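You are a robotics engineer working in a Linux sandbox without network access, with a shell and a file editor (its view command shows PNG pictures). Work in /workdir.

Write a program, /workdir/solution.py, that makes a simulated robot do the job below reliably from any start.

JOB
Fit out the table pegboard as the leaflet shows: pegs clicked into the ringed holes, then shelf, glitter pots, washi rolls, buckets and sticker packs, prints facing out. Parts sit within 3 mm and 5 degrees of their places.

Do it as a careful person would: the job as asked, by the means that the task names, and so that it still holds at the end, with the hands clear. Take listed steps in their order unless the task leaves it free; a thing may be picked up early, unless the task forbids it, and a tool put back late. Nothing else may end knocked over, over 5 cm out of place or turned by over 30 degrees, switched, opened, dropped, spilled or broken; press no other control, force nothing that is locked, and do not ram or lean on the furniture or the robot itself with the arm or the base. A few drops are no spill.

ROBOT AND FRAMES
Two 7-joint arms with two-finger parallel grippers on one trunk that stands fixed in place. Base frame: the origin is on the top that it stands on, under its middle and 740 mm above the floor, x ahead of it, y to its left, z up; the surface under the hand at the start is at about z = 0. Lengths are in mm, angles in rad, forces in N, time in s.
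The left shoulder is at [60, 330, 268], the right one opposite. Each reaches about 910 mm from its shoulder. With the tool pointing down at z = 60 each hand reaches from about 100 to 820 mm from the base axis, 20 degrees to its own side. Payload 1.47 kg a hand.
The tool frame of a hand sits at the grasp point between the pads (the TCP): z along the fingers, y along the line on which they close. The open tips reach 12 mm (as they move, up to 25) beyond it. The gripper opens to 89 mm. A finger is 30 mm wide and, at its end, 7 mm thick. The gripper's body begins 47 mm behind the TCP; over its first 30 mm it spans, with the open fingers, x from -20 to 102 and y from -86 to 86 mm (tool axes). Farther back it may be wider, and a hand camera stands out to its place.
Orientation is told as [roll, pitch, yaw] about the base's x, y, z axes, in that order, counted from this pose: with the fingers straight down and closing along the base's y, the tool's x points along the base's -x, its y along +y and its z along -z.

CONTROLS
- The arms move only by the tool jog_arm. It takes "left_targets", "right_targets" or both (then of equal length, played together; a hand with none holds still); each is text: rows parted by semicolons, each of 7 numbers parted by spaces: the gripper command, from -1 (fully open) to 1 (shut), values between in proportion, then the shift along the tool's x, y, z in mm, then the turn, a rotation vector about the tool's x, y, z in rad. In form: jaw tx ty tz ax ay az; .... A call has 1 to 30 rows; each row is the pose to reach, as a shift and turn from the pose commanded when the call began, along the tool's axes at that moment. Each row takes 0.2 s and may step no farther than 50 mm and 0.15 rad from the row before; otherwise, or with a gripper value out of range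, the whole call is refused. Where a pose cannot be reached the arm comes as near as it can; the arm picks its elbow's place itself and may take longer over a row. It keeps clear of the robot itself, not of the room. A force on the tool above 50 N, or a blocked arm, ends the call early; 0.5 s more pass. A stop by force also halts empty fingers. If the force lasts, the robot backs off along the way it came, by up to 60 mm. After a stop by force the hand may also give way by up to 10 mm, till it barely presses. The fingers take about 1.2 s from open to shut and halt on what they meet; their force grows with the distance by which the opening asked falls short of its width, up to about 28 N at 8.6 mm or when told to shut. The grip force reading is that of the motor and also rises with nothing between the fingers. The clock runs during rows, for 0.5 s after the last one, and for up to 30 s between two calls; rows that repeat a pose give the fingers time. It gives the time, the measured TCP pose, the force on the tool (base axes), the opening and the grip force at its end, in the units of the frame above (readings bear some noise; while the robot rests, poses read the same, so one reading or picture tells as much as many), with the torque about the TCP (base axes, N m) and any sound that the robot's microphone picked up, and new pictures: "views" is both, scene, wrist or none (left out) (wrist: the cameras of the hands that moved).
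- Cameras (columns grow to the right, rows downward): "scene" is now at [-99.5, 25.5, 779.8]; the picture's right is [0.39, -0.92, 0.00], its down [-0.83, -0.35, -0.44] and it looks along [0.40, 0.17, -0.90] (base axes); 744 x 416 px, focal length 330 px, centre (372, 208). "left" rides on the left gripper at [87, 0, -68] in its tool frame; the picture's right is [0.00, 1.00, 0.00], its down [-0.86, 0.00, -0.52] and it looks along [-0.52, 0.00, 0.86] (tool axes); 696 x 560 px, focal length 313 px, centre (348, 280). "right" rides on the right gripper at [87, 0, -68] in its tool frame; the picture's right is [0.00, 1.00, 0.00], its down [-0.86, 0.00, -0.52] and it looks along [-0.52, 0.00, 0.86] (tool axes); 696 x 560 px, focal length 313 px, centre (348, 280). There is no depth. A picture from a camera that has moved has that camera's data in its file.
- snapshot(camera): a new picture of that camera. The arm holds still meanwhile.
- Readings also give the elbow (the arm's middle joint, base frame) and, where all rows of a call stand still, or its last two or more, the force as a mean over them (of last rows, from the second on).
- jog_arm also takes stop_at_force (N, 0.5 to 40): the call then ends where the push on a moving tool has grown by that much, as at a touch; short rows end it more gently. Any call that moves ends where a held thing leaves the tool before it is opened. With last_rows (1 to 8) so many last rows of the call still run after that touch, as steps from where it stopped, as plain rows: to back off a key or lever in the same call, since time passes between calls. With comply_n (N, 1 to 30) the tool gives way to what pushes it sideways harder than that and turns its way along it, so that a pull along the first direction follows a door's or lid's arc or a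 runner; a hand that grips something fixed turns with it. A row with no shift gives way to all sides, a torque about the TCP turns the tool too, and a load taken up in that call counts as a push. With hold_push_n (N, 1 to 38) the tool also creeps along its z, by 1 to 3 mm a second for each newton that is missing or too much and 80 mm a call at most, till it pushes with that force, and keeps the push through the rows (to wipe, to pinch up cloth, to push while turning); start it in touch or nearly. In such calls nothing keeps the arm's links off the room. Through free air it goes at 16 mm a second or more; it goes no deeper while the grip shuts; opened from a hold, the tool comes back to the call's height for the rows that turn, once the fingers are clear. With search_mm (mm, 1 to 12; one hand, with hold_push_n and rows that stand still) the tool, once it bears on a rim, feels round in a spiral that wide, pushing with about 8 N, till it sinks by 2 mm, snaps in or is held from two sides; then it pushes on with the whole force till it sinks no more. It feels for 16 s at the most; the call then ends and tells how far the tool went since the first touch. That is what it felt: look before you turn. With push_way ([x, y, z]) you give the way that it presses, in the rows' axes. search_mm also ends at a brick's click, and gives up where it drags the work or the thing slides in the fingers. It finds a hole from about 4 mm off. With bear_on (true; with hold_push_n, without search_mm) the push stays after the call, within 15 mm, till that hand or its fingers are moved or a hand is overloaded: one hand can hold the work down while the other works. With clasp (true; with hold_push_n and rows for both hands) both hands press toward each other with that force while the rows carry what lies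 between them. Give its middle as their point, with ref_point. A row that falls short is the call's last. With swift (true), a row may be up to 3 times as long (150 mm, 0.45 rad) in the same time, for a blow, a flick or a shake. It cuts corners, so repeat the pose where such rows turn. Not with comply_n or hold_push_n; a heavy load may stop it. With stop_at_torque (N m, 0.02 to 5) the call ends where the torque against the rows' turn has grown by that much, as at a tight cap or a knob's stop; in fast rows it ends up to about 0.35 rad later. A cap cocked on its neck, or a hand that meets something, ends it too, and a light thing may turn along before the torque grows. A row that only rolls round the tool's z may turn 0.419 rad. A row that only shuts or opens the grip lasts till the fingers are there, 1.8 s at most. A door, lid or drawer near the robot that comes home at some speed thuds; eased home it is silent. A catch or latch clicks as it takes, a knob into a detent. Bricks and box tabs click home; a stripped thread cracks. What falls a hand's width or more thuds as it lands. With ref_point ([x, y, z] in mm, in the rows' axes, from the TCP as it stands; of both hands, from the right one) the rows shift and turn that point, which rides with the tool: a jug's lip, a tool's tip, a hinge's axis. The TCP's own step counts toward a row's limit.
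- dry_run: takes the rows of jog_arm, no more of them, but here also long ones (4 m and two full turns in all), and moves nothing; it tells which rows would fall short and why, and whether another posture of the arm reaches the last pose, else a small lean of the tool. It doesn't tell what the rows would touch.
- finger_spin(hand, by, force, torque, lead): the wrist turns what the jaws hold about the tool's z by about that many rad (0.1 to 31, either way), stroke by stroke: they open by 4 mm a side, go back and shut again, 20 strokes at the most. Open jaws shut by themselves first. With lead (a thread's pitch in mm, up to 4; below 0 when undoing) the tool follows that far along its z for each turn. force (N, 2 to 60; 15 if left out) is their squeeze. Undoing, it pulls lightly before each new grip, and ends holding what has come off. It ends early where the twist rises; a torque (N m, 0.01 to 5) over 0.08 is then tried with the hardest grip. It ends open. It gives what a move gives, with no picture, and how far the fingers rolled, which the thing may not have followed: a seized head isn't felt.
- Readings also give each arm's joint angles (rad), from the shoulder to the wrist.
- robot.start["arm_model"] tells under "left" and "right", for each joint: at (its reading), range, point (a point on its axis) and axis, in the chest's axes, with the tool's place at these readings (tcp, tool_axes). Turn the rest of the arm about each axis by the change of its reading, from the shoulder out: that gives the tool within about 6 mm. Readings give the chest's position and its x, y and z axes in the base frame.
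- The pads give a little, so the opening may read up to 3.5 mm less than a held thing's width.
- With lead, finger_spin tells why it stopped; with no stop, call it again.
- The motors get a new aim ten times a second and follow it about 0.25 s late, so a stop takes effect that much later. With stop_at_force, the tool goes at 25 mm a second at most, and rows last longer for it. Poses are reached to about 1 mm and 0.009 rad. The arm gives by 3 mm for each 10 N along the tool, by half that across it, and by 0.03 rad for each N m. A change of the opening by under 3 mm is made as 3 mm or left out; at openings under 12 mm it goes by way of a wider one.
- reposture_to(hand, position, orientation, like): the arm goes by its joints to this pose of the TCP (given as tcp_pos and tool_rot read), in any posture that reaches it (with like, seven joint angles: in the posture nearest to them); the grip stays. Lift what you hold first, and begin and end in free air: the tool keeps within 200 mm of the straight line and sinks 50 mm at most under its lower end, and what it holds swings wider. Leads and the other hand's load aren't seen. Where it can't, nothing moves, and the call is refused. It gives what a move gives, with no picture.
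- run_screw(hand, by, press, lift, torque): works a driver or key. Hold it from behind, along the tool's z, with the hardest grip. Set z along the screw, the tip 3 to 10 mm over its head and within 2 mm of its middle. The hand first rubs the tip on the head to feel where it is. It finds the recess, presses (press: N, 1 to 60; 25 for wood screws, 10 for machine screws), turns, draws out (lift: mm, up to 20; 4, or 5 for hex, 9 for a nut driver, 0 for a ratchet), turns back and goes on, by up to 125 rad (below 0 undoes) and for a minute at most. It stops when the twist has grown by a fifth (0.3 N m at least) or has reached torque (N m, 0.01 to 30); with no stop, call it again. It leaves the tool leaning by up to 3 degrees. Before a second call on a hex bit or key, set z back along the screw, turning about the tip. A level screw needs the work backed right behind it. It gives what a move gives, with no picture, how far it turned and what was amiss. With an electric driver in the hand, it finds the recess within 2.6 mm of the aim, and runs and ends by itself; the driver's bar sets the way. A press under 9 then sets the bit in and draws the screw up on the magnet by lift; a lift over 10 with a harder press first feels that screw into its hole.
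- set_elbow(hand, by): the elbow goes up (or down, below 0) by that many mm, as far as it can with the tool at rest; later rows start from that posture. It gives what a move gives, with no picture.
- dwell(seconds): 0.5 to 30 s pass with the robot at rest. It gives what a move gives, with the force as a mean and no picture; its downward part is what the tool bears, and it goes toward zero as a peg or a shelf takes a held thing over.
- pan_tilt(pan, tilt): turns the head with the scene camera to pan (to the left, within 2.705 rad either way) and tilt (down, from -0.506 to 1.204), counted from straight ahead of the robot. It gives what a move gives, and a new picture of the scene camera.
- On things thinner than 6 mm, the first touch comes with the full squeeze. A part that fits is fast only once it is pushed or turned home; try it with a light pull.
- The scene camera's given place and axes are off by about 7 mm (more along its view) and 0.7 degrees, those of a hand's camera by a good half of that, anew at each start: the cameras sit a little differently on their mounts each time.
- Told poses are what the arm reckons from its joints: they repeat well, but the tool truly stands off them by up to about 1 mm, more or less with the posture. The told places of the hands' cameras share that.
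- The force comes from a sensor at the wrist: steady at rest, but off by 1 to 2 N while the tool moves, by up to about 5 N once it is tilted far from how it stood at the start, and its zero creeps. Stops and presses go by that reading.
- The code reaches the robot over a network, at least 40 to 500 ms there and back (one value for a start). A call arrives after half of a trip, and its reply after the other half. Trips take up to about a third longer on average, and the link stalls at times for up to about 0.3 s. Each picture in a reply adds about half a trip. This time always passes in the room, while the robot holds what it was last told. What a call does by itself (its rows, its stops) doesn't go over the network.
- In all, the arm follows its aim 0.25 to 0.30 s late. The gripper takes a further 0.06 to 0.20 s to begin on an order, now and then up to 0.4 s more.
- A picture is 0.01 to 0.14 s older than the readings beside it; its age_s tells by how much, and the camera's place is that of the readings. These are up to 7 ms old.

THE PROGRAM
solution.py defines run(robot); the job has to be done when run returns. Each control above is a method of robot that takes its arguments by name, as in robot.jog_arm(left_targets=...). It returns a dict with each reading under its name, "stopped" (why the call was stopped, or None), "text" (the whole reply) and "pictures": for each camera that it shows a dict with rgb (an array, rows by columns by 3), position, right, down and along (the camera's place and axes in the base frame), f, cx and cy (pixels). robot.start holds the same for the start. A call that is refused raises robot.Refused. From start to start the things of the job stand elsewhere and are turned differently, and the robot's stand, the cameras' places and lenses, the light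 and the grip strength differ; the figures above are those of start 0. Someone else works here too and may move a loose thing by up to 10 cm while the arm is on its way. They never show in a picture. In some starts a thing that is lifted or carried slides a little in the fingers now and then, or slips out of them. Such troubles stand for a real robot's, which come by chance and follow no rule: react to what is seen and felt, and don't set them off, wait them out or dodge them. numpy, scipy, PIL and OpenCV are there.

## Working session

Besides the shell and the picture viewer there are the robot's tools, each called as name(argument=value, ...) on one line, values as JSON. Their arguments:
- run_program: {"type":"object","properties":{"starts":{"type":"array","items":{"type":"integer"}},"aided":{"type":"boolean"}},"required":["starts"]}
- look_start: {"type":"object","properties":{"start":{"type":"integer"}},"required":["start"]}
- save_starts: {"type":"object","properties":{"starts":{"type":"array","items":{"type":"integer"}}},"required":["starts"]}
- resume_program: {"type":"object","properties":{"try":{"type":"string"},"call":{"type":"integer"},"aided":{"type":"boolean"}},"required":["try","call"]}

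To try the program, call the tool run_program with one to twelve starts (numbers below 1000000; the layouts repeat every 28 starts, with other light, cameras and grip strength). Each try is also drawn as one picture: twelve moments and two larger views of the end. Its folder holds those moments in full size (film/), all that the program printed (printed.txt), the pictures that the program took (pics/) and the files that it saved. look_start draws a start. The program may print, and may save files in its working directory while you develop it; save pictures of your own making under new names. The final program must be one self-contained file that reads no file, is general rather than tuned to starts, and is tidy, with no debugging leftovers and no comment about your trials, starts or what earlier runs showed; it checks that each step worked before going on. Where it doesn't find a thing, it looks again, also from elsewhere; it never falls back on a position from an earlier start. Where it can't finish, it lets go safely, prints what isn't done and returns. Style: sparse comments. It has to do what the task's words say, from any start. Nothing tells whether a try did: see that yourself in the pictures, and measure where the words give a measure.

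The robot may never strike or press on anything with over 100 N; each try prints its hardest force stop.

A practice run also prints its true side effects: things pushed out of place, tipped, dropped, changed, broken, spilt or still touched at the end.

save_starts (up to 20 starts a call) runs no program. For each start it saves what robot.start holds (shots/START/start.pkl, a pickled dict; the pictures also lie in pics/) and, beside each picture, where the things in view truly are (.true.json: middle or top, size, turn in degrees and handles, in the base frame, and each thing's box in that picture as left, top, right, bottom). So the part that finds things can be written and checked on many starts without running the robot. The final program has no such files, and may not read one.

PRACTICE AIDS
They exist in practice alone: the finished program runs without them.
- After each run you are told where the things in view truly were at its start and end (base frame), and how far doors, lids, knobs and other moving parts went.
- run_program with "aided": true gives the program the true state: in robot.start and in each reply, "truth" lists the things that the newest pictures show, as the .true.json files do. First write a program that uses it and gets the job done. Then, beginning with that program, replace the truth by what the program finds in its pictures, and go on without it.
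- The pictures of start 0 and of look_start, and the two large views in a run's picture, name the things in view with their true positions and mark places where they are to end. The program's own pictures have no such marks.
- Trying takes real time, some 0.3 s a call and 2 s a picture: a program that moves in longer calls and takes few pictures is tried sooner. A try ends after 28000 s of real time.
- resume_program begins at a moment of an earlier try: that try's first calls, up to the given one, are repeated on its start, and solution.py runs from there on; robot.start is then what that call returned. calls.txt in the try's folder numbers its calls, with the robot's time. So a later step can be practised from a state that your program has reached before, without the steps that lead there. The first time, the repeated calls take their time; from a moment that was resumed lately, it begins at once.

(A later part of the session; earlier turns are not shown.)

run_program(starts=[85,86,87,89,90,92,93,94,95,98,99,100], aided=true)

```text
start 85: the program did not end by itself; ended at 1097 s after 294 calls; force stops 0; side effects: none; picture: runs/025_start85/film.png
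truly, at the start (base frame, mm): pot shelf middle [217.0, 476.0, 15.0], turned -168.0 degrees; gold glitter pot middle [500.0, 265.0, 22.0], turned -165.0 degrees; pink glitter pot middle [335.0, 325.0, 28.0], turned 90.0 degrees; blue glitter pot middle [443.0, 350.0, 28.0], turned -141.0 degrees; black dotted washi roll middle [181.0, -233.0, 8.0], turned 152.0 degrees; pink dotted washi roll middle [109.0, -118.0, 8.0], turned 42.0 degrees; teal dotted washi roll middle [265.0, -127.0, 14.0], turned 24.0 degrees; teal mini bucket middle [326.0, -236.0, 54.0], turned -68.0 degrees; red mini bucket middle [358.0, -91.0, 54.0], turned -54.0 degrees; star sticker pack middle [445.0, -195.0, 53.0], turned -90.0 degrees; dot sticker pack middle [445.0, -85.0, 53.0], turned -90.0 degrees; beech peg middle [360.0, 490.0, 49.0], turned 90.0 degrees; beech peg middle [360.0, 445.0, 49.0], turned 90.0 degrees; beech peg middle [360.0, 400.0, 49.0], turned 90.0 degrees; beech peg middle [405.0, 490.0, 49.0], turned 90.0 degrees; beech peg middle [405.0, 445.0, 49.0], turned 90.0 degrees
truly, at the end (base frame, mm): pot shelf middle [215.0, 480.0, 15.0], turned -167.0 degrees; gold glitter pot middle [500.0, 265.0, 22.0], turned -165.0 degrees; pink glitter pot middle [336.0, 331.0, 28.0], turned 91.0 degrees; blue glitter pot middle [443.0, 357.0, 28.0], turned -140.0 degrees; black dotted washi roll middle [181.0, -233.0, 8.0], turned 152.0 degrees; pink dotted washi roll middle [109.0, -118.0, 8.0], turned 42.0 degrees; teal dotted washi roll middle [265.0, -127.0, 14.0], turned 24.0 degrees; teal mini bucket middle [326.0, -236.0, 54.0], turned -68.0 degrees; red mini bucket middle [358.0, -91.0, 54.0], turned -54.0 degrees; star sticker pack middle [445.0, -195.0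, 53.0], turned -90.0 degrees; dot sticker pack middle [445.0, -85.0, 53.0], turned -90.0 degrees; beech peg middle [551.0, 200.0, 100.0], turned -91.0 degrees; beech peg middle [551.0, 270.0, 100.0], turned 91.0 degrees; beech peg middle [551.0, 340.0, 100.0], turned 90.0 degrees; beech peg middle [512.0, 325.0, 12.0], turned -139.0 degrees; beech peg middle [551.0, -80.0, 170.0], turned 90.0 degrees

start 86: the program ran to its end; ended at 3459 s after 994 calls; force stops 0; side effects: pb peg0 on the floor; picture: runs/025_start86/film.png
truly, at the start (base frame, mm): pot shelf middle [202.0, 104.0, 15.0], turned 20.0 degrees; gold glitter pot middle [450.0, 115.0, 28.0], turned 90.0 degrees; pink glitter pot middle [310.0, 237.0, 28.0], turned 2.0 degrees; blue glitter pot middle [390.0, 115.0, 28.0], turned 90.0 degrees; black dotted washi roll middle [280.0, -360.0, 14.0], turned -146.0 degrees; pink dotted washi roll middle [153.0, -228.0, 8.0], turned -68.0 degrees; teal dotted washi roll middle [143.0, -441.0, 8.0], turned 96.0 degrees; teal mini bucket middle [366.0, -443.0, 54.0], turned 167.0 degrees; red mini bucket middle [345.0, -242.0, 54.0], turned 26.0 degrees; star sticker pack middle [445.0, -395.0, 53.0], turned -90.0 degrees; dot sticker pack middle [445.0, -285.0, 53.0], turned -90.0 degrees; beech peg middle [354.0, 279.0, 49.0], turned 90.0 degrees; beech peg middle [355.0, 234.0, 49.0], turned 90.0 degrees; beech peg middle [355.0, 189.0, 49.0], turned 90.0 degrees; beech peg middle [399.0, 280.0, 49.0], turned 90.0 degrees; beech peg middle [400.0, 235.0, 49.0], turned 90.0 degrees
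truly, at the end (base frame, mm): pot shelf middle [543.0, 71.0, 248.0], turned -90.0 degrees; gold glitter pot middle [542.0, 130.0, 273.0], turned 87.0 degrees; pink glitter pot middle [543.0, 71.0, 273.0], turned -165.0 degrees; blue glitter pot middle [541.0, 10.0, 273.0], turned 59.0 degrees; pink dotted washi roll middle [543.0, 70.0, 91.0], turned 90.0 degrees; teal dotted washi roll middle [143.0, -441.0, 8.0], turned 96.0 degrees; teal mini bucket middle [531.0, -141.0, 131.0], turned -90.0 degrees; red mini bucket middle [532.0, -280.0, 131.0], turned 91.0 degrees; star sticker pack middle [546.0, -139.0, 274.0], turned -91.0 degrees; dot sticker pack middle [392.0, -181.0, 9.0], turned -149.0 degrees; beech peg middle [551.0, 70.0, 100.0], turned 91.0 degrees; beech peg middle [551.0, 140.0, 99.0], turned 90.0 degrees; beech peg middle [551.0, 140.0, 239.0], turned 92.0 degrees; beech peg middle [551.0, -280.0, 170.0], turned 90.0 degrees; beech peg middle [551.0, -140.0, 170.0], turned -89.0 degrees; beech peg middle [551.0, -280.0, 310.0], turned -90.0 degrees
Not done: peg 3 (it is not to be found).
Not done: black roll (it is not to be found).
Not done: teal roll (what it rests on is not in place).
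Not done: dot pack (it is not to be found).

start 87: the program did not end by itself; ended at 849 s after 263 calls; force stops 0; side effects: none; picture: runs/025_start87/film.png
truly, at the start (base frame, mm): pot shelf middle [235.0, 444.0, 16.0], turned 102.0 degrees; gold glitter pot middle [461.0, 315.0, 28.0], turned 95.0 degrees; pink glitter pot middle [336.0, 272.0, 28.0], turned 78.0 degrees; blue glitter pot middle [388.0, 281.0, 28.0], turned 9.0 degrees; black dotted washi roll middle [146.0, -213.0, 8.0], turned -37.0 degrees; pink dotted washi roll middle [184.0, -54.0, 8.0], turned -22.0 degrees; teal dotted washi roll middle [255.0, -206.0, 14.0], turned -34.0 degrees; teal mini bucket middle [370.0, -221.0, 54.0], turned 32.0 degrees; red mini bucket middle [387.0, -23.0, 54.0], turned 41.0 degrees; star sticker pack middle [446.0, -179.0, 54.0], turned -89.0 degrees; dot sticker pack middle [450.0, -68.0, 53.0], turned -89.0 degrees; beech peg middle [353.0, 472.0, 49.0], turned 95.0 degrees; beech peg middle [357.0, 427.0, 49.0], turned 95.0 degrees; beech peg middle [360.0, 382.0, 49.0], turned 95.0 degrees; beech peg middle [398.0, 475.0, 49.0], turned 95.0 degrees; beech peg middle [401.0, 430.0, 49.0], turned 95.0 degrees
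truly, at the end (base frame, mm): pot shelf middle [236.0, 444.0, 16.0], turned 102.0 degrees; gold glitter pot middle [462.0, 314.0, 28.0], turned 95.0 degrees; pink glitter pot middle [337.0, 271.0, 28.0], turned 78.0 degrees; blue glitter pot middle [388.0, 280.0, 28.0], turned 9.0 degrees; black dotted washi roll middle [146.0, -213.0, 8.0], turned -37.0 degrees; pink dotted washi roll middle [184.0, -54.0, 8.0], turned -22.0 degrees; teal dotted washi roll middle [255.0, -206.0, 14.0], turned -34.0 degrees; teal mini bucket middle [370.0, -221.0, 54.0], turned 32.0 degrees; red mini bucket middle [387.0, -23.0, 54.0], turned 41.0 degrees; star sticker pack middle [446.0, -179.0, 54.0], turned -89.0 degrees; dot sticker pack middle [450.0, -68.0, 53.0], turned -89.0 degrees; beech peg middle [551.0, 200.0, 100.0], turned -93.0 degrees; beech peg middle [551.0, 270.0, 100.0], turned -90.0 degrees; beech peg middle [551.0, 340.0, 100.0], turned 87.0 degrees; beech peg middle [399.0, 475.0, 49.0], turned 95.0 degrees; beech peg middle [402.0, 430.0, 49.0], turned 95.0 degrees
   !! the right arm did not get through (stopped in row 7 (right hand): the held thing left the tool; the commanded pose is now the measured one) [196.76   1.94] call 197

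start 89: the program ran to its end; ended at 3687 s after 1046 calls; force stops 0; side effects: none; picture: runs/025_start89/film.png
truly, at the start (base frame, mm): pot shelf middle [240.0, 512.0, 16.0], turned 114.0 degrees; gold glitter pot middle [445.0, 385.0, 28.0], turned 134.0 degrees; pink glitter pot middle [325.0, 350.0, 28.0], turned 93.0 degrees; blue glitter pot middle [385.0, 353.0, 28.0], turned 93.0 degrees; black dotted washi roll middle [257.0, -218.0, 14.0], turned 90.0 degrees; pink dotted washi roll middle [110.0, -201.0, 8.0], turned -113.0 degrees; teal dotted washi roll middle [259.0, -70.0, 14.0], turned 84.0 degrees; teal mini bucket middle [312.0, -143.0, 54.0], turned -166.0 degrees; red mini bucket middle [395.0, -49.0, 54.0], turned 92.0 degrees; star sticker pack middle [445.0, -195.0, 53.0], turned -90.0 degrees; dot sticker pack middle [445.0, -85.0, 53.0], turned -90.0 degrees; beech peg middle [341.0, 516.0, 49.0], turned 93.0 degrees; beech peg middle [344.0, 471.0, 49.0], turned 93.0 degrees; beech peg middle [346.0, 426.0, 49.0], turned 93.0 degrees; beech peg middle [386.0, 518.0, 49.0], turned 93.0 degrees; beech peg middle [389.0, 473.0, 49.0], turned 93.0 degrees
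truly, at the end (base frame, mm): pot shelf middle [542.0, 270.0, 248.0], turned -91.0 degrees; gold glitter pot middle [542.0, 331.0, 273.0], turned -65.0 degrees; pink glitter pot middle [541.0, 270.0, 272.0], turned -106.0 degrees; blue glitter pot middle [540.0, 210.0, 272.0], turned -13.0 degrees; black dotted washi roll middle [257.0, -218.0, 14.0], turned 90.0 degrees; pink dotted washi roll middle [543.0, 271.0, 91.0], turned 92.0 degrees; teal dotted washi roll middle [543.0, 200.0, 90.0], turned 79.0 degrees; teal mini bucket middle [531.0, 61.0, 131.0], turned -90.0 degrees; red mini bucket middle [531.0, -80.0, 130.0], turned 90.0 degrees; star sticker pack middle [391.0, -110.0, 17.0], turned -90.0 degrees; dot sticker pack middle [545.0, -80.0, 275.0], turned -91.0 degrees; beech peg middle [551.0, 200.0, 100.0], turned -91.0 degrees; beech peg middle [551.0, 270.0, 100.0], turned 88.0 degrees; beech peg middle [551.0, -80.0, 169.0], turned 90.0 degrees; beech peg middle [551.0, 60.0, 170.0], turned 90.0 degrees; beech peg middle [551.0, -80.0, 310.0], turned 41.0 degrees
Not done: peg 1 (it is not to be found).
Not done: black roll (what it rests on is not in place).
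Not done: star pack (it is not to be found).

start 90: the program did not end by itself; ended at 420 s after 103 calls; force stops 0; side effects: none; picture: runs/025_start90/film.png
truly, at the start (base frame, mm): pot shelf middle [163.0, 162.0, 15.0], turned 10.0 degrees; gold glitter pot middle [439.0, 131.0, 28.0], turned 28.0 degrees; pink glitter pot middle [325.0, 159.0, 28.0], turned 94.0 degrees; blue glitter pot middle [319.0, 214.0, 28.0], turned 74.0 degrees; black dotted washi roll middle [161.0, -210.0, 8.0], turned -116.0 degrees; pink dotted washi roll middle [263.0, -286.0, 14.0], turned -7.0 degrees; teal dotted washi roll middle [185.0, -287.0, 8.0], turned -16.0 degrees; teal mini bucket middle [373.0, -445.0, 54.0], turned 145.0 degrees; red mini bucket middle [385.0, -301.0, 54.0], turned 13.0 degrees; star sticker pack middle [451.0, -398.0, 53.0], turned -88.0 degrees; dot sticker pack middle [448.0, -288.0, 53.0], turned -88.0 degrees; beech peg middle [365.0, 282.0, 49.0], turned 85.0 degrees; beech peg middle [361.0, 237.0, 49.0], turned 85.0 degrees; beech peg middle [358.0, 192.0, 49.0], turned 85.0 degrees; beech peg middle [410.0, 278.0, 49.0], turned 85.0 degrees; beech peg middle [406.0, 233.0, 49.0], turned 85.0 degrees
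truly, at the end (base frame, mm): pot shelf middle [163.0, 161.0, 15.0], turned 9.0 degrees; gold glitter pot middle [439.0, 131.0, 28.0], turned 28.0 degrees; pink glitter pot middle [325.0, 158.0, 28.0], turned 94.0 degrees; blue glitter pot middle [319.0, 213.0, 28.0], turned 74.0 degrees; black dotted washi roll middle [161.0, -210.0, 8.0], turned -116.0 degrees; pink dotted washi roll middle [263.0, -286.0, 14.0], turned -7.0 degrees; teal dotted washi roll middle [185.0, -287.0, 8.0], turned -16.0 degrees; teal mini bucket middle [373.0, -445.0, 54.0], turned 145.0 degrees; red mini bucket middle [385.0, -301.0, 54.0], turned 13.0 degrees; star sticker pack middle [451.0, -398.0, 53.0], turned -88.0 degrees; dot sticker pack middle [448.0, -288.0, 53.0], turned -88.0 degrees; beech peg middle [365.0, 281.0, 49.0], turned 85.0 degrees; beech peg middle [361.0, 236.0, 49.0], turned 85.0 degrees; beech peg middle [434.0, 308.0, 22.0], turned -26.0 degrees; beech peg middle [410.0, 277.0, 49.0], turned 85.0 degrees; beech peg middle [406.0, 232.0, 49.0], turned 85.0 degrees

start 92: the program ran to its end; ended at 4216 s after 979 calls; force stops 0; side effects: none; picture: runs/025_start92/film.png
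truly, at the start (base frame, mm): pot shelf middle [236.0, 535.0, 16.0], turned -81.0 degrees; gold glitter pot middle [449.0, 399.0, 28.0], turned 72.0 degrees; pink glitter pot middle [393.0, 381.0, 28.0], turned 52.0 degrees; blue glitter pot middle [304.0, 456.0, 28.0], turned 94.0 degrees; black dotted washi roll middle [243.0, -2.0, 14.0], turned -139.0 degrees; pink dotted washi roll middle [129.0, -116.0, 8.0], turned 39.0 degrees; teal dotted washi roll middle [80.0, 97.0, 8.0], turned -172.0 degrees; teal mini bucket middle [367.0, -92.0, 54.0], turned 134.0 degrees; red mini bucket middle [347.0, 58.0, 54.0], turned -41.0 degrees; star sticker pack middle [445.0, -95.0, 53.0], turned -90.0 degrees; dot sticker pack middle [445.0, 15.0, 53.0], turned -90.0 degrees; beech peg middle [348.0, 573.0, 49.0], turned 94.0 degrees; beech peg middle [351.0, 528.0, 49.0], turned 94.0 degrees; beech peg middle [354.0, 483.0, 49.0], turned 94.0 degrees; beech peg middle [393.0, 576.0, 49.0], turned 94.0 degrees; beech peg middle [396.0, 531.0, 49.0], turned 94.0 degrees
truly, at the end (base frame, mm): pot shelf middle [543.0, 370.0, 248.0], turned 90.0 degrees; gold glitter pot middle [542.0, 430.0, 273.0], turned -136.0 degrees; pink glitter pot middle [542.0, 370.0, 273.0], turned 135.0 degrees; blue glitter pot middle [543.0, 310.0, 273.0], turned -137.0 degrees; black dotted washi roll middle [542.0, 439.0, 91.0], turned -90.0 degrees; pink dotted washi roll middle [129.0, -116.0, 8.0], turned 39.0 degrees; teal dotted washi roll middle [543.0, 300.0, 90.0], turned 89.0 degrees; teal mini bucket middle [369.0, -92.0, 54.0], turned 134.0 degrees; red mini bucket middle [459.0, 169.0, 25.0], turned 93.0 degrees; dot sticker pack middle [500.0, -18.0, 19.0], turned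 -96.0 degrees; beech peg middle [551.0, 300.0, 100.0], turned -92.0 degrees; beech peg middle [326.0, 560.0, 12.0], turned -172.0 degrees; beech peg middle [551.0, 440.0, 100.0], turned 90.0 degrees; beech peg middle [551.0, 20.0, 170.0], turned -89.0 degrees; beech peg middle [352.0, 293.0, 6.0], turned -6.0 degrees; beech peg middle [551.0, 20.0, 310.0], turned 91.0 degrees
   !! the left arm did not get through (stopped in row 14 (left hand): the held thing left the tool; the commanded pose is now the measured one) [224.39   1.96] call 84
Traceback (most recent call last):
  File "solution.py", line 2216, in run
    try: _run(robot)
         ~~~~^^^^^^^
  File "solution.py", line 2081, in run
    job.fit_out()
    ~~~~~~~~~~~^^
  File "solution.py", line 2061, in fit_out
    self.work_on(part)
    ~~~~~~~~~~~~^^^^^^
  File "solution.py", line 2051, in work_on
    self.advance(part)
    ~~~~~~~~~~~~^^^^^^
  File "solution.py", line 2165, in g
    b=before(self,*a,**k) if before else None
      ~~~~~~^^^^^^^^^^^^^
  File "solution.py", line 2223, in _cap
    if j.rig.now['time']>CAP: raise RuntimeError('time cap')
                              ^^^^^^^^^^^^^^^^^^^^^^^^^^^^^^
RuntimeError: time cap

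start 93: the program ran to its end; ended at 4340 s after 1098 calls; force stops 0; side effects: none; picture: runs/025_start93/film.png
truly, at the start (base frame, mm): pot shelf middle [159.0, 617.0, 15.0], turned -36.0 degrees; gold glitter pot middle [301.0, 605.0, 28.0], turned 83.0 degrees; pink glitter pot middle [367.0, 535.0, 28.0], turned 122.0 degrees; blue glitter pot middle [445.0, 529.0, 28.0], turned 46.0 degrees; black dotted washi roll middle [289.0, 95.0, 14.0], turned 133.0 degrees; pink dotted washi roll middle [111.0, 133.0, 8.0], turned 44.0 degrees; teal dotted washi roll middle [101.0, 16.0, 8.0], turned -142.0 degrees; teal mini bucket middle [377.0, 49.0, 54.0], turned 101.0 degrees; red mini bucket middle [378.0, 138.0, 54.0], turned -33.0 degrees; star sticker pack middle [445.0, 5.0, 53.0], turned -90.0 degrees; dot sticker pack middle [445.0, 115.0, 53.0], turned -90.0 degrees; beech peg middle [320.0, 708.0, 49.0], turned 101.0 degrees; beech peg middle [329.0, 664.0, 49.0], turned 101.0 degrees; beech peg middle [337.0, 620.0, 49.0], turned 101.0 degrees; beech peg middle [364.0, 717.0, 49.0], turned 101.0 degrees; beech peg middle [373.0, 673.0, 49.0], turned 101.0 degrees
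truly, at the end (base frame, mm): pot shelf middle [541.0, 471.0, 247.0], turned -92.0 degrees; gold glitter pot middle [541.0, 532.0, 272.0], turned -127.0 degrees; pink glitter pot middle [541.0, 472.0, 272.0], turned 144.0 degrees; blue glitter pot middle [539.0, 412.0, 272.0], turned 154.0 degrees; black dotted washi roll middle [542.0, 540.0, 91.0], turned -90.0 degrees; pink dotted washi roll middle [543.0, 471.0, 90.0], turned -65.0 degrees; teal dotted washi roll middle [101.0, 16.0, 8.0], turned -142.0 degrees; teal mini bucket middle [411.0, 72.0, 50.0], turned 126.0 degrees; red mini bucket middle [380.0, 139.0, 54.0], turned -34.0 degrees; star sticker pack middle [466.0, 14.0, 20.0], turned -115.0 degrees; dot sticker pack middle [447.0, 116.0, 53.0], turned -90.0 degrees; beech peg middle [332.0, 557.0, 12.0], turned -92.0 degrees; beech peg middle [551.0, 471.0, 100.0], turned 90.0 degrees; beech peg middle [551.0, 541.0, 100.0], turned 89.0 degrees; beech peg middle [599.0, 173.0, 6.0], turned 107.0 degrees; beech peg middle [551.0, 260.0, 170.0], turned 90.0 degrees
truly, parts that move: door lever turns from 0 (shut) to 40 (open) degrees: -0 at the start, -0 to -0 on the way, -0 at the end
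   !! the left arm did not get through (stopped in row 17 (left hand): the held thing left the tool; the commanded pose is now the measured one) [82.61  0.74] call 190
   !! the left arm did not get through (stopped in row 5 (left hand): the held thing left the tool; the commanded pose is now the measured one) [58.5   0.19] call 216
   !! the right arm did not get through (stopped in row 8 (right hand): the held thing left the tool; the commanded pose is now the measured one) [549.21   2.2 ] call 518
Traceback (most recent call last):
  File "solution.py", line 2216, in run
    try: _run(robot)
         ~~~~^^^^^^^
  File "solution.py", line 2081, in run
    job.fit_out()
    ~~~~~~~~~~~^^
  File "solution.py", line 2061, in fit_out
    self.work_on(part)
    ~~~~~~~~~~~~^^^^^^
  File "solution.py", line 2051, in work_on
    self.advance(part)
    ~~~~~~~~~~~~^^^^^^
  File "solution.py", line 2165, in g
    b=before(self,*a,**k) if before else None
      ~~~~~~^^^^^^^^^^^^^
  File "solution.py", line 2223, in _cap
    if j.rig.now['time']>CAP: raise RuntimeError('time cap')
                              ^^^^^^^^^^^^^^^^^^^^^^^^^^^^^^
RuntimeError: time cap

start 94: the program did not end by itself; ended at 3653 s after 1077 calls; force stops 0; side effects: none; picture: runs/025_start94/film.png
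truly, at the start (base frame, mm): pot shelf middle [232.0, 624.0, 15.0], turned -64.0 degrees; gold glitter pot middle [458.0, 436.0, 28.0], turned 87.0 degrees; pink glitter pot middle [306.0, 486.0, 28.0], turned -115.0 degrees; blue glitter pot middle [398.0, 439.0, 28.0], turned 87.0 degrees; black dotted washi roll middle [136.0, -160.0, 8.0], turned -45.0 degrees; pink dotted washi roll middle [237.0, 42.0, 14.0], turned -152.0 degrees; teal dotted washi roll middle [124.0, 59.0, 8.0], turned 129.0 degrees; teal mini bucket middle [386.0, -106.0, 54.0], turned -152.0 degrees; red mini bucket middle [350.0, 31.0, 54.0], turned -23.0 degrees; star sticker pack middle [445.0, -95.0, 53.0], turned -90.0 degrees; dot sticker pack middle [445.0, 15.0, 53.0], turned -90.0 degrees; beech peg middle [372.0, 606.0, 49.0], turned 86.0 degrees; beech peg middle [370.0, 561.0, 49.0], turned 86.0 degrees; beech peg middle [367.0, 516.0, 49.0], turned 86.0 degrees; beech peg middle [417.0, 604.0, 49.0], turned 86.0 degrees; beech peg middle [414.0, 559.0, 49.0], turned 86.0 degrees
truly, at the end (base frame, mm): pot shelf middle [542.0, 371.0, 248.0], turned -91.0 degrees; gold glitter pot middle [542.0, 431.0, 273.0], turned 157.0 degrees; pink glitter pot middle [541.0, 370.0, 273.0], turned 41.0 degrees; blue glitter pot middle [459.0, 411.0, 21.0], turned -161.0 degrees; black dotted washi roll middle [542.0, 442.0, 91.0], turned 91.0 degrees; pink dotted washi roll middle [542.0, 371.0, 91.0], turned 90.0 degrees; teal dotted washi roll middle [124.0, 59.0, 8.0], turned 129.0 degrees; teal mini bucket middle [389.0, -101.0, 54.0], turned -150.0 degrees; red mini bucket middle [507.0, 186.0, 25.0], turned 179.0 degrees; star sticker pack middle [545.0, 160.0, 274.0],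 turned -90.0 degrees; dot sticker pack middle [448.0, 44.0, 24.0], turned 176.0 degrees; beech peg middle [551.0, 441.0, 100.0], turned 90.0 degrees; beech peg middle [551.0, 370.0, 100.0], turned 91.0 degrees; beech peg middle [582.0, 446.0, 6.0], turned 68.0 degrees; beech peg middle [551.0, 20.0, 170.0], turned 91.0 degrees; beech peg middle [463.0, 481.0, 15.0], turned -65.0 degrees
   !! the left arm did not get through (stopped in row 19 (left hand): the held thing left the tool; the commanded pose is now the measured one) [75.7   0.94] call 62
   !! the left arm did not get through (stopped in row 29 (left hand): the held thing left the tool; the commanded pose is now the measured one) [138.67   1.44] call 714
   !! the left arm did not get through (stopped in row 9 (left hand): the held thing left the tool; the commanded pose is now the measured one) [90.99  0.38] call 929

start 95: the program ran to its end; ended at 2786 s after 1061 calls; force stops 0; side effects: none; picture: runs/025_start95/film.png
truly, at the start (base frame, mm): pot shelf middle [193.0, 515.0, 15.0], turned 27.0 degrees; gold glitter pot middle [441.0, 460.0, 28.0], turned -153.0 degrees; pink glitter pot middle [355.0, 407.0, 28.0], turned 70.0 degrees; blue glitter pot middle [402.0, 421.0, 28.0], turned 103.0 degrees; black dotted washi roll middle [257.0, -118.0, 14.0], turned 90.0 degrees; pink dotted washi roll middle [99.0, -57.0, 8.0], turned -179.0 degrees; teal dotted washi roll middle [127.0, 67.0, 8.0], turned -135.0 degrees; teal mini bucket middle [325.0, -92.0, 54.0], turned -177.0 degrees; red mini bucket middle [360.0, -19.0, 54.0], turned -95.0 degrees; star sticker pack middle [445.0, -95.0, 53.0], turned -90.0 degrees; dot sticker pack middle [445.0, 15.0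, 53.0], turned -90.0 degrees; beech peg middle [331.0, 574.0, 49.0], turned 103.0 degrees; beech peg middle [341.0, 530.0, 49.0], turned 103.0 degrees; beech peg middle [351.0, 486.0, 49.0], turned 103.0 degrees; beech peg middle [375.0, 584.0, 49.0], turned 103.0 degrees; beech peg middle [385.0, 540.0, 49.0], turned 103.0 degrees
truly, at the end (base frame, mm): pot shelf middle [544.0, 372.0, 248.0], turned 90.0 degrees; gold glitter pot middle [543.0, 432.0, 272.0], turned -79.0 degrees; pink glitter pot middle [543.0, 372.0, 272.0], turned 87.0 degrees; blue glitter pot middle [543.0, 312.0, 272.0], turned -152.0 degrees; black dotted washi roll middle [542.0, 440.0, 91.0], turned -89.0 degrees; pink dotted washi roll middle [542.0, 370.0, 91.0], turned 90.0 degrees; teal dotted washi roll middle [543.0, 301.0, 90.0], turned 88.0 degrees; teal mini bucket middle [530.0, 160.0, 130.0], turned 90.0 degrees; red mini bucket middle [352.0, -9.0, 54.0], turned -87.0 degrees; star sticker pack middle [545.0, 161.0, 274.0], turned -89.0 degrees; dot sticker pack middle [546.0, 19.0, 274.0], turned -90.0 degrees; beech peg middle [551.0, 300.0, 100.0], turned -89.0 degrees; beech peg middle [551.0, 370.0, 100.0], turned 90.0 degrees; beech peg middle [551.0, 440.0, 100.0], turned 89.0 degrees; beech peg middle [551.0, 20.0, 170.0], turned -89.0 degrees; beech peg middle [550.0, 160.0, 169.0], turned 89.0 degrees
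   !! the left arm did not get through (stopped in row 1 (left hand): the held thing left the tool; the commanded pose is now the measured one) [124.09   0.09] call 752
Not done: red bucket (it is not to be found).

start 98: the program ran to its end; ended at 3415 s after 1231 calls; force stops 0; side effects: none; picture: runs/025_start98/film.png
truly, at the start (base frame, mm): pot shelf middle [204.0, 292.0, 16.0], turned -105.0 degrees; gold glitter pot middle [438.0, 282.0, 28.0], turned -43.0 degrees; pink glitter pot middle [315.0, 281.0, 28.0], turned 43.0 degrees; blue glitter pot middle [419.0, 344.0, 28.0], turned 161.0 degrees; black dotted washi roll middle [266.0, -293.0, 14.0], turned 108.0 degrees; pink dotted washi roll middle [232.0, -181.0, 14.0], turned -102.0 degrees; teal dotted washi roll middle [85.0, -235.0, 8.0], turned 67.0 degrees; teal mini bucket middle [361.0, -233.0, 54.0], turned 115.0 degrees; red mini bucket middle [342.0, -88.0, 54.0], turned -76.0 degrees; star sticker pack middle [445.0, -245.0, 53.0], turned -90.0 degrees; dot sticker pack middle [445.0, -135.0, 53.0], turned -90.0 degrees; beech peg middle [320.0, 467.0, 49.0], turned 96.0 degrees; beech peg middle [324.0, 422.0, 49.0], turned 96.0 degrees; beech peg middle [329.0, 378.0, 49.0], turned 96.0 degrees; beech peg middle [365.0, 472.0, 49.0], turned 96.0 degrees; beech peg middle [369.0, 427.0, 49.0], turned 96.0 degrees
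truly, at the end (base frame, mm): pot shelf middle [542.0, 220.0, 248.0], turned 89.0 degrees; gold glitter pot middle [543.0, 279.0, 272.0], turned -107.0 degrees; pink glitter pot middle [541.0, 219.0, 272.0], turned -92.0 degrees; blue glitter pot middle [541.0, 159.0, 272.0], turned 85.0 degrees; black dotted washi roll middle [543.0, 290.0, 90.0], turned -92.0 degrees; pink dotted washi roll middle [543.0, 220.0, 90.0], turned -90.0 degrees; teal dotted washi roll middle [543.0, 151.0, 90.0], turned -92.0 degrees; teal mini bucket middle [531.0, 10.0, 130.0], turned 90.0 degrees; red mini bucket middle [531.0, -132.0, 131.0], turned -91.0 degrees; star sticker pack middle [545.0, 10.0, 274.0], turned -90.0 degrees; dot sticker pack middle [409.0, -41.0, 10.0], turned -146.0 degrees; beech peg middle [551.0, 151.0, 100.0], turned 83.0 degrees; beech peg middle [551.0, 221.0, 100.0], turned -90.0 degrees; beech peg middle [551.0, 290.0, 99.0], turned -90.0 degrees; beech peg middle [550.0, 290.0, 239.0], turned 94.0 degrees; beech peg middle [551.0, -130.0, 170.0], turned 90.0 degrees
Not done: dot pack (it is not to be found).

start 99: the program ran to its end; ended at 4201 s after 1253 calls; force stops 0; side effects: none; picture: runs/025_start99/film.png
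truly, at the start (base frame, mm): pot shelf middle [253.0, 557.0, 16.0], turned 98.0 degrees; gold glitter pot middle [459.0, 400.0, 28.0], turned 78.0 degrees; pink glitter pot middle [307.0, 415.0, 28.0], turned -26.0 degrees; blue glitter pot middle [380.0, 457.0, 28.0], turned 167.0 degrees; black dotted washi roll middle [129.0, 4.0, 8.0], turned 140.0 degrees; pink dotted washi roll middle [277.0, 3.0, 14.0], turned -117.0 degrees; teal dotted washi roll middle [133.0, -116.0, 8.0], turned -113.0 degrees; teal mini bucket middle [348.0, -116.0, 54.0], turned -109.0 degrees; red mini bucket middle [371.0, 3.0, 54.0], turned 29.0 degrees; star sticker pack middle [445.0, -95.0, 53.0], turned -90.0 degrees; dot sticker pack middle [445.0, 15.0, 53.0], turned -90.0 degrees; beech peg middle [360.0, 590.0, 49.0], turned 90.0 degrees; beech peg middle [360.0, 545.0, 49.0], turned 90.0 degrees; beech peg middle [360.0, 500.0, 49.0], turned 90.0 degrees; beech peg middle [405.0, 590.0, 49.0], turned 90.0 degrees; beech peg middle [405.0, 545.0, 49.0], turned 90.0 degrees
truly, at the end (base frame, mm): pot shelf middle [316.0, 41.0, 22.0], turned 13.0 degrees; gold glitter pot middle [459.0, 395.0, 28.0], turned 76.0 degrees; pink glitter pot middle [307.0, 420.0, 28.0], turned -28.0 degrees; blue glitter pot middle [383.0, 458.0, 28.0], turned 163.0 degrees; black dotted washi roll middle [237.0, 79.0, 17.0], turned 177.0 degrees; pink dotted washi roll middle [279.0, -1.0, 14.0], turned -117.0 degrees; teal mini bucket middle [531.0, 159.0, 130.0], turned 90.0 degrees; red mini bucket middle [530.0, 20.0, 131.0], turned 90.0 degrees; star sticker pack middle [445.0, -94.0, 53.0], turned -90.0 degrees; dot sticker pack middle [445.0, 16.0, 53.0], turned -90.0 degrees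; beech peg middle [551.0, 370.0, 100.0], turned 92.0 degrees; beech peg middle [551.0, 440.0, 100.0], turned -86.0 degrees; beech peg middle [551.0, 20.0, 170.0], turned -90.0 degrees; beech peg middle [518.0, 62.0, 11.0], turned 116.0 degrees; beech peg middle [355.0, 313.0, 6.0], turned 43.0 degrees; beech peg middle [551.0, 300.0, 239.0], turned 92.0 degrees
Traceback (most recent call last):
  File "solution.py", line 2216, in run
    try: _run(robot)
         ~~~~^^^^^^^
  File "solution.py", line 2083, in run
    job.fit_out()
    ~~~~~~~~~~~^^
  File "solution.py", line 2061, in fit_out
    self.work_on(part)
    ~~~~~~~~~~~~^^^^^^
  File "solution.py", line 2051, in work_on
    self.advance(part)
    ~~~~~~~~~~~~^^^^^^
  File "solution.py", line 2165, in g
    b=before(self,*a,**k) if before else None
      ~~~~~~^^^^^^^^^^^^^
  File "solution.py", line 2223, in _cap
    if j.rig.now['time']>CAP: raise RuntimeError('time cap')
                              ^^^^^^^^^^^^^^^^^^^^^^^^^^^^^^
RuntimeError: time cap

start 100: the program ran to its end; ended at 2252 s after 1088 calls; force stops 1, the hardest at 50 N; side effects: none; picture: runs/025_start100/film.png
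truly, at the start (base frame, mm): pot shelf middle [229.0, 492.0, 15.0], turned -151.0 degrees; gold glitter pot middle [436.0, 321.0, 28.0], turned -74.0 degrees; pink glitter pot middle [309.0, 349.0, 28.0], turned 47.0 degrees; blue glitter pot middle [383.0, 351.0, 28.0], turned 84.0 degrees; black dotted washi roll middle [86.0, -198.0, 8.0], turned 141.0 degrees; pink dotted washi roll middle [156.0, -79.0, 8.0], turned 5.0 degrees; teal dotted washi roll middle [252.0, -221.0, 14.0], turned 154.0 degrees; teal mini bucket middle [399.0, -113.0, 54.0], turned 90.0 degrees; red mini bucket middle [360.0, -31.0, 54.0], turned -62.0 degrees; star sticker pack middle [452.0, -183.0, 53.0], turned -89.0 degrees; dot sticker pack middle [450.0, -73.0, 53.0], turned -89.0 degrees; beech peg middle [366.0, 519.0, 49.0], turned 84.0 degrees; beech peg middle [361.0, 474.0, 49.0], turned 84.0 degrees; beech peg middle [356.0, 429.0, 49.0], turned 84.0 degrees; beech peg middle [410.0, 514.0, 49.0], turned 84.0 degrees; beech peg middle [405.0, 469.0, 49.0], turned 84.0 degrees
truly, at the end (base frame, mm): pot shelf middle [544.0, 270.0, 248.0], turned 90.0 degrees; gold glitter pot middle [544.0, 331.0, 273.0], turned 12.0 degrees; pink glitter pot middle [544.0, 271.0, 273.0], turned -116.0 degrees; blue glitter pot middle [544.0, 210.0, 273.0], turned -51.0 degrees; black dotted washi roll middle [543.0, 341.0, 90.0], turned 91.0 degrees; pink dotted washi roll middle [544.0, 270.0, 90.0], turned -91.0 degrees; teal dotted washi roll middle [542.0, 199.0, 91.0], turned 91.0 degrees; teal mini bucket middle [531.0, 60.0, 131.0], turned 89.0 degrees; red mini bucket middle [532.0, -81.0, 131.0], turned 90.0 degrees; star sticker pack middle [546.0, 61.0, 274.0], turned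 -90.0 degrees; dot sticker pack middle [547.0, -81.0, 274.0], turned -90.0 degrees; beech peg middle [551.0, 200.0, 100.0], turned -91.0 degrees; beech peg middle [551.0, 270.0, 100.0], turned -90.0 degrees; beech peg middle [550.0, 340.0, 100.0], turned 108.0 degrees; beech peg middle [551.0, -80.0, 170.0], turned -92.0 degrees; beech peg middle [551.0, 60.0, 170.0], turned 94.0 degrees
   !! the left arm did not get through (stopped in row 4 (left hand): the held thing left the tool; the commanded pose is now the measured one) [124.33   0.87] call 115
   !! the right arm did not get through (stopped in row 11 (right hand): the force on the tool passed its limit at 50 N (the readings are from after the stop); the commanded pose is now the measured one) [853.25   1.9 ] call 665
```

```bash
cd /workdir; ls runs/025_start85 runs/025_start90; for s in 85 87 90 94; do echo "== $s"; tail -c 600 runs/025_start$s/printed.txt; tail -n 3 runs/025_start$s/calls.txt | cut -c1-200; grep '>>>' runs/025_start$s/log.txt | tail -n 8 | cut -c1-200; done; grep -h '>>> END' runs/025*/log.txt
```

```text
runs/025_start85:
calls.txt
film
film.png
log.txt
pics
printed.txt
solution.py

runs/025_start90:
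calls.txt
film
film.png
log.txt
pics
printed.txt
solution.py
== 85
292 1095.5 s jog_arm
293 1096.8 s dwell
294 1097.1 s snapshot
>>>   find peg 6 v43l,44l False L0.47 None was None nopose
>>>   find peg 6 v43l,44l,45l False L0.48 None was None nopose
>>>   find peg 6 v43l,44l,45l False L0.48 None was None nopose
>>>   find peg 6 v43l,44l,45l,46r False L0.48 None was None nopose
>>>   find peg 6 v43l,44l,45l,46r,47l False L0.47 None was None nopose
>>>   find peg 6 v43l,44l,45l,46r,47l,48l False L0.47 None was None nopose
>>>   find peg 6 v43l,44l,45l,46r,47l,48l,49l False L0.45 None was None nopose
>>>   find peg 6 v43l,44l,45l,46r,47l,48l,49l,50r False L0.45 None was None nopose
== 87
   !! the right arm did not get through (stopped in row 7 (right hand): the held thing left the tool; the commanded pose is now the measured one) [196.76   1.94] call 197
261 847.4 s jog_arm
262 848.5 s dwell
263 848.6 s snapshot
>>>   find peg 4 v28l,29l,30l,31r,32l,33r,34l,35l False L0.50 None was None nopose
>>>   find peg 4 v28l,29l,30l,31r,32l,33r,34l,35l,36l False L0.50 None was None nopose
>>>   !trouble it is not to be found seek
>>>   SEEK peg 4 #239 fallen True near [402.76 325.38 133.34]
>>>   find peg 4 v37l,38l False L0.46 None was None nopose
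>>>   find peg 4 v37l,38l,39l False L0.42 None was None nopose
>>>   find peg 4 v37l,38l,39l False L0.42 None was None nopose
>>>   find peg 4 v37l,38l,39l,40r False L0.42 None was None nopose
== 90
101 418.8 s jog_arm
102 419.9 s dwell
103 419.9 s snapshot
>>>   find peg 1 v12l,13l False L0.53 None was None nopose
>>>   find peg 1 v12l,13l,14l False L0.57 None was None nopose
>>>   find peg 1 v12l,13l,14l False L0.75 None was None nopose
>>>   find peg 1 v12l,13l,14l,15r False L0.75 None was None nopose
>>>   find peg 1 v12l,13l,14l,15r,16l False L0.52 None was None nopose
>>>   find peg 1 v12l,13l,14l,15r,16l,17r False L0.56 None was None nopose
>>>   find peg 1 v12l,13l,14l,15r,16l,17r,18l False L0.77 None was None nopose
>>>   find peg 1 v12l,13l,14l,15r,16l,17r,18l,19r False L0.80 None was None nopose
== 94
   !! the left arm did not get through (stopped in row 19 (left hand): the held thing left the tool; the commanded pose is now the measured one) [75.7   0.94] call 62
   !! the left arm did not get through (stopped in row 29 (left hand): the held thing left the tool; the commanded pose is now the measured one) [138.67   1.44] call 714
   !! the left arm did not get through (stopped in row 9 (left hand): the held thing left the tool; the commanded pose is now the measured one) [90.99  0.38] call 929
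1075 3650.2 s jog_arm
1076 3651.8 s dwell
1077 3652.4 s snapshot
>>>   SEEK dot pack #1046 fallen True near [451.17 -49.43 200.1 ]
>>>   find dot pack v176l,177l False L0.45 None was None nopose
>>>   find dot pack v176l,177l,178l False L0.41 None was None nopose
>>>   find dot pack v176l,177l,178l False L0.53 None was None nopose
>>>   find dot pack v176l,177l,178l,179l False L0.47 None was None nopose
>>>   find dot pack v176l,177l,178l,179l,180l False L0.41 None was None nopose
>>>   find dot pack v176l,177l,178l,179l,180l,181l False L0.41 None was None nopose
>>>   find dot pack v176l,177l,178l,179l,180l,181l,182l False L0.41 None was None nopose
>>> END 2252.0 cpu 239 board [575.4 130.4 100. ] []
>>> END 3458.4 cpu 2638 board [576.3 -69.9 100.4] ['peg 3', 'black roll', 'teal roll', 'dot pack']
>>> END 3686.9 cpu 1628 board [574.4 131.3 100.4] ['peg 1', 'black roll', 'star pack']
>>> END 4215.5 cpu 2558 board [575.5 230.1 100.5] ['peg 2', 'peg 4', 'pink roll', 'teal bucket', 'red bucket', 'dot pack']
>>> END 4340.2 cpu 2773 board [574.5 330.7 100.4] ['peg 3', 'peg 5', 'teal roll', 'teal bucket', 'red bucket', 'star pack', 'dot pack']
>>> END 2785.8 cpu 1354 board [575.3 229.7  99.9] ['red bucket']
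>>> END 3415.1 cpu 1217 board [575.   80.2 100.6] ['dot pack']
>>> END 4201.2 cpu 2805 board [574.4 230.2  98.8] ['peg 8', 'peg 9', 'shelf', 'gold pot', 'pink pot', 'blue pot', 'black roll', 'pink roll', 'star pack', 'dot pack']
```

```bash
cd /workdir; for s in 87 92 93 94 95 100; do echo "== $s"; grep -n -B400 'left the tool' runs/025_start$s/log.txt | grep -E '>>> (pick| place| hand_over| set_down|mend)|left the tool; the commanded pose is now the measured one.*#|^[0-9]+:#|DROP' | grep -B2 -A1 -E '^[0-9]+:#' | cut -c1-330; done
```

```text
== 87
224->>> pick peg 4 t424 #185 right cost 3.0 g2
237->>>  place t457 #196 cost 1.3
238:#197 jog_arm {'right_targets': 26} t=458.9 ['heard: thud', 'stopped in row 7 (right hand): the held thing left the tool; the commanded pose is now the measured one'] r:[402.1, 320.9, 162.4] F[0.3, 0.3, -0.5] w0.0 q[1.03, 0.707, 0.159, 1.393, -0.644, 0.679, -1.852]
== 92
93->>> pick peg 2 t206 #72 left cost 5.1 g2
106->>>  place t230 #83 cost 3.2
107:#84 jog_arm {'left_targets': 30} t=233.8 ['heard: thud', 'stopped in row 14 (left hand): the held thing left the tool; the commanded pose is now the measured one'] l:[340.2, 538.3, 160.0] F[-0.4, -0.4, 0.7] w0.0 q[0.925, -0.379, -1.084, 2.505, -1.021, 1.403, 1.592]
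== 93
240->>> pick peg 5 t783 #175 left cost 3.4 g0
252->>>  place t803 #185 cost 1.8
257:#190 jog_arm {'left_targets': 24} t=813.7 ['heard: thud', 'stopped in row 17 (left hand): the held thing left the tool; the commanded pose is now the measured one'] l:[476.5, 254.7, 113.7] F[0.2, 0.4, -0.6] w0.0 q[-1.042, -0.438, 1.403, 2.655, -0.791, 0.295, 1.833]
261->>>   DROP peg 5 #191 at [497. 271.  99.] hung False
275->>> pick peg 5 t829 #202 left cost 6.5 g5
290->>>  place t853 #215 cost 0.5
291:#216 jog_arm {'left_targets': 9} t=854.3 ['heard: thud', 'stopped in row 5 (left hand): the held thing left the tool; the commanded pose is now the measured one'] l:[483.5, 174.7, 173.1] F[0.1, 0.6, -0.6] w0.0 q[-0.166, -0.209, 0.578, 2.531, -0.288, 0.459, -2.293]
295->>>   DROP peg 5 #217 at [506. 179. 149.] hung False
--
660->>>  hand_over t1990 #496 cost 14.8
679->>>  place t2045 #513 cost 6.1
685:#518 jog_arm {'right_targets': 30} t=2085.9 ['heard: thud', 'stopped in row 8 (right hand): the held thing left the tool; the commanded pose is now the measured one'] r:[317.5, -96.7, 219.7] F[1.3, 0.2, 0.7] w3.3 q[-0.061, 0.187, 0.367, 2.059, 0.593, 1.744, -1.267]
827->>>  place t2433 #638 cost 1.8
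--
1199->>> pick teal bucket t3369 #954 right cost 4.2 g9
1216->>>  place t3412 #969 cost 1.6
1217:#970 jog_arm {'right_targets': 4} t=3414.8 ['stopped in row 4 (right hand): the held thing left the tool; the commanded pose is now the measured one'] r:[399.1, 68.2, 153.1] F[0.6, 0.8, 1.8] w37.6 q[1.293, 0.086, -0.293, 2.405, -1.944, 0.586, 2.489]
1223->>>   DROP teal bucket #973 at [409.  70. 170.] hung False
1339->>> pick star pack t4038 #1052 left cost 2.9 g2
1355:#1067 jog_arm {'left_targets': 3} t=4067.5 ['stopped in row 3 (left hand): the held thing left the tool; the commanded pose is now the measured one'] l:[456.8, 30.4, 158.5] F[0.3, 0.3, -0.2] w0.0 q[0.171, 0.258, 0.49, 1.943, -0.073, 1.063, -0.906]
== 94
63->>> pick peg 1 t124 #47 left cost 5.0 g0
78->>>  place t179 #60 cost 3.8
80:#62 jog_arm {'left_targets': 30} t=191.2 ['heard: thud', 'stopped in row 19 (left hand): the held thing left the tool; the commanded pose is now the measured one'] l:[466.2, 374.7, 140.9] F[-0.7, 0.3, -0.6] w0.0 q[1.03, -0.873, -1.791, 2.791, 1.943, 0.698, 2.442]
516->>>  place t1408 #396 cost 1.4
--
890->>> pick blue pot t2285 #695 left cost 7.9 g7
910->>>  place t2334 #713 cost 2.5
911:#714 jog_arm {'left_targets': 30} t=2341.9 ['heard: thud', 'stopped in row 29 (left hand): the held thing left the tool; the commanded pose is now the measured one'] l:[424.0, 347.3, 228.8] F[-1.2, 0.8, 0.1] w17.6 q[1.384, -0.428, -0.775, 2.585, -1.267, 1.59, 0.785]
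915->>>   DROP blue pot #715 at [426. 368. 218.] hung False
--
1149->>> pick red bucket t2886 #909 left cost 3.6 g5
1169->>>  place t2942 #927 cost 1.8
1171:#929 jog_arm {'left_targets': 19} t=2953.0 ['stopped in row 9 (left hand): the held thing left the tool; the commanded pose is now the measured one'] l:[442.4, 94.4, 171.5] F[-0.8, 0.8, 0.5] w36.7 q[0.155, -0.068, 0.756, 2.527, -1.433, 0.937, 2.023]
== 95
870->>> pick red bucket t1534 #733 left cost 3.2 g9
890->>>  place t1582 #751 cost 1.3
891:#752 jog_arm {'left_targets': 13} t=1583.3 ['stopped in row 1 (left hand): the held thing left the tool; the commanded pose is now the measured one'] l:[352.5, -21.4, 96.1] F[1.0, 0.5, 0.5] w37.6 q[0.393, 0.349, 0.887, 2.382, -1.51, 1.225, 2.522]
== 100
133->>> pick peg 1 t228 #100 left cost 4.4 g6
149->>>  place t249 #114 cost 0.9
150:#115 jog_arm {'left_targets': 15} t=250.5 ['heard: thud', 'stopped in row 4 (left hand): the held thing left the tool; the commanded pose is now the measured one'] l:[464.6, 234.0, 110.6] F[0.2, -0.5, -0.2] w0.0 q[0.161, -0.026, -0.014, 2.468, 0.389, 0.667, 2.389]
```

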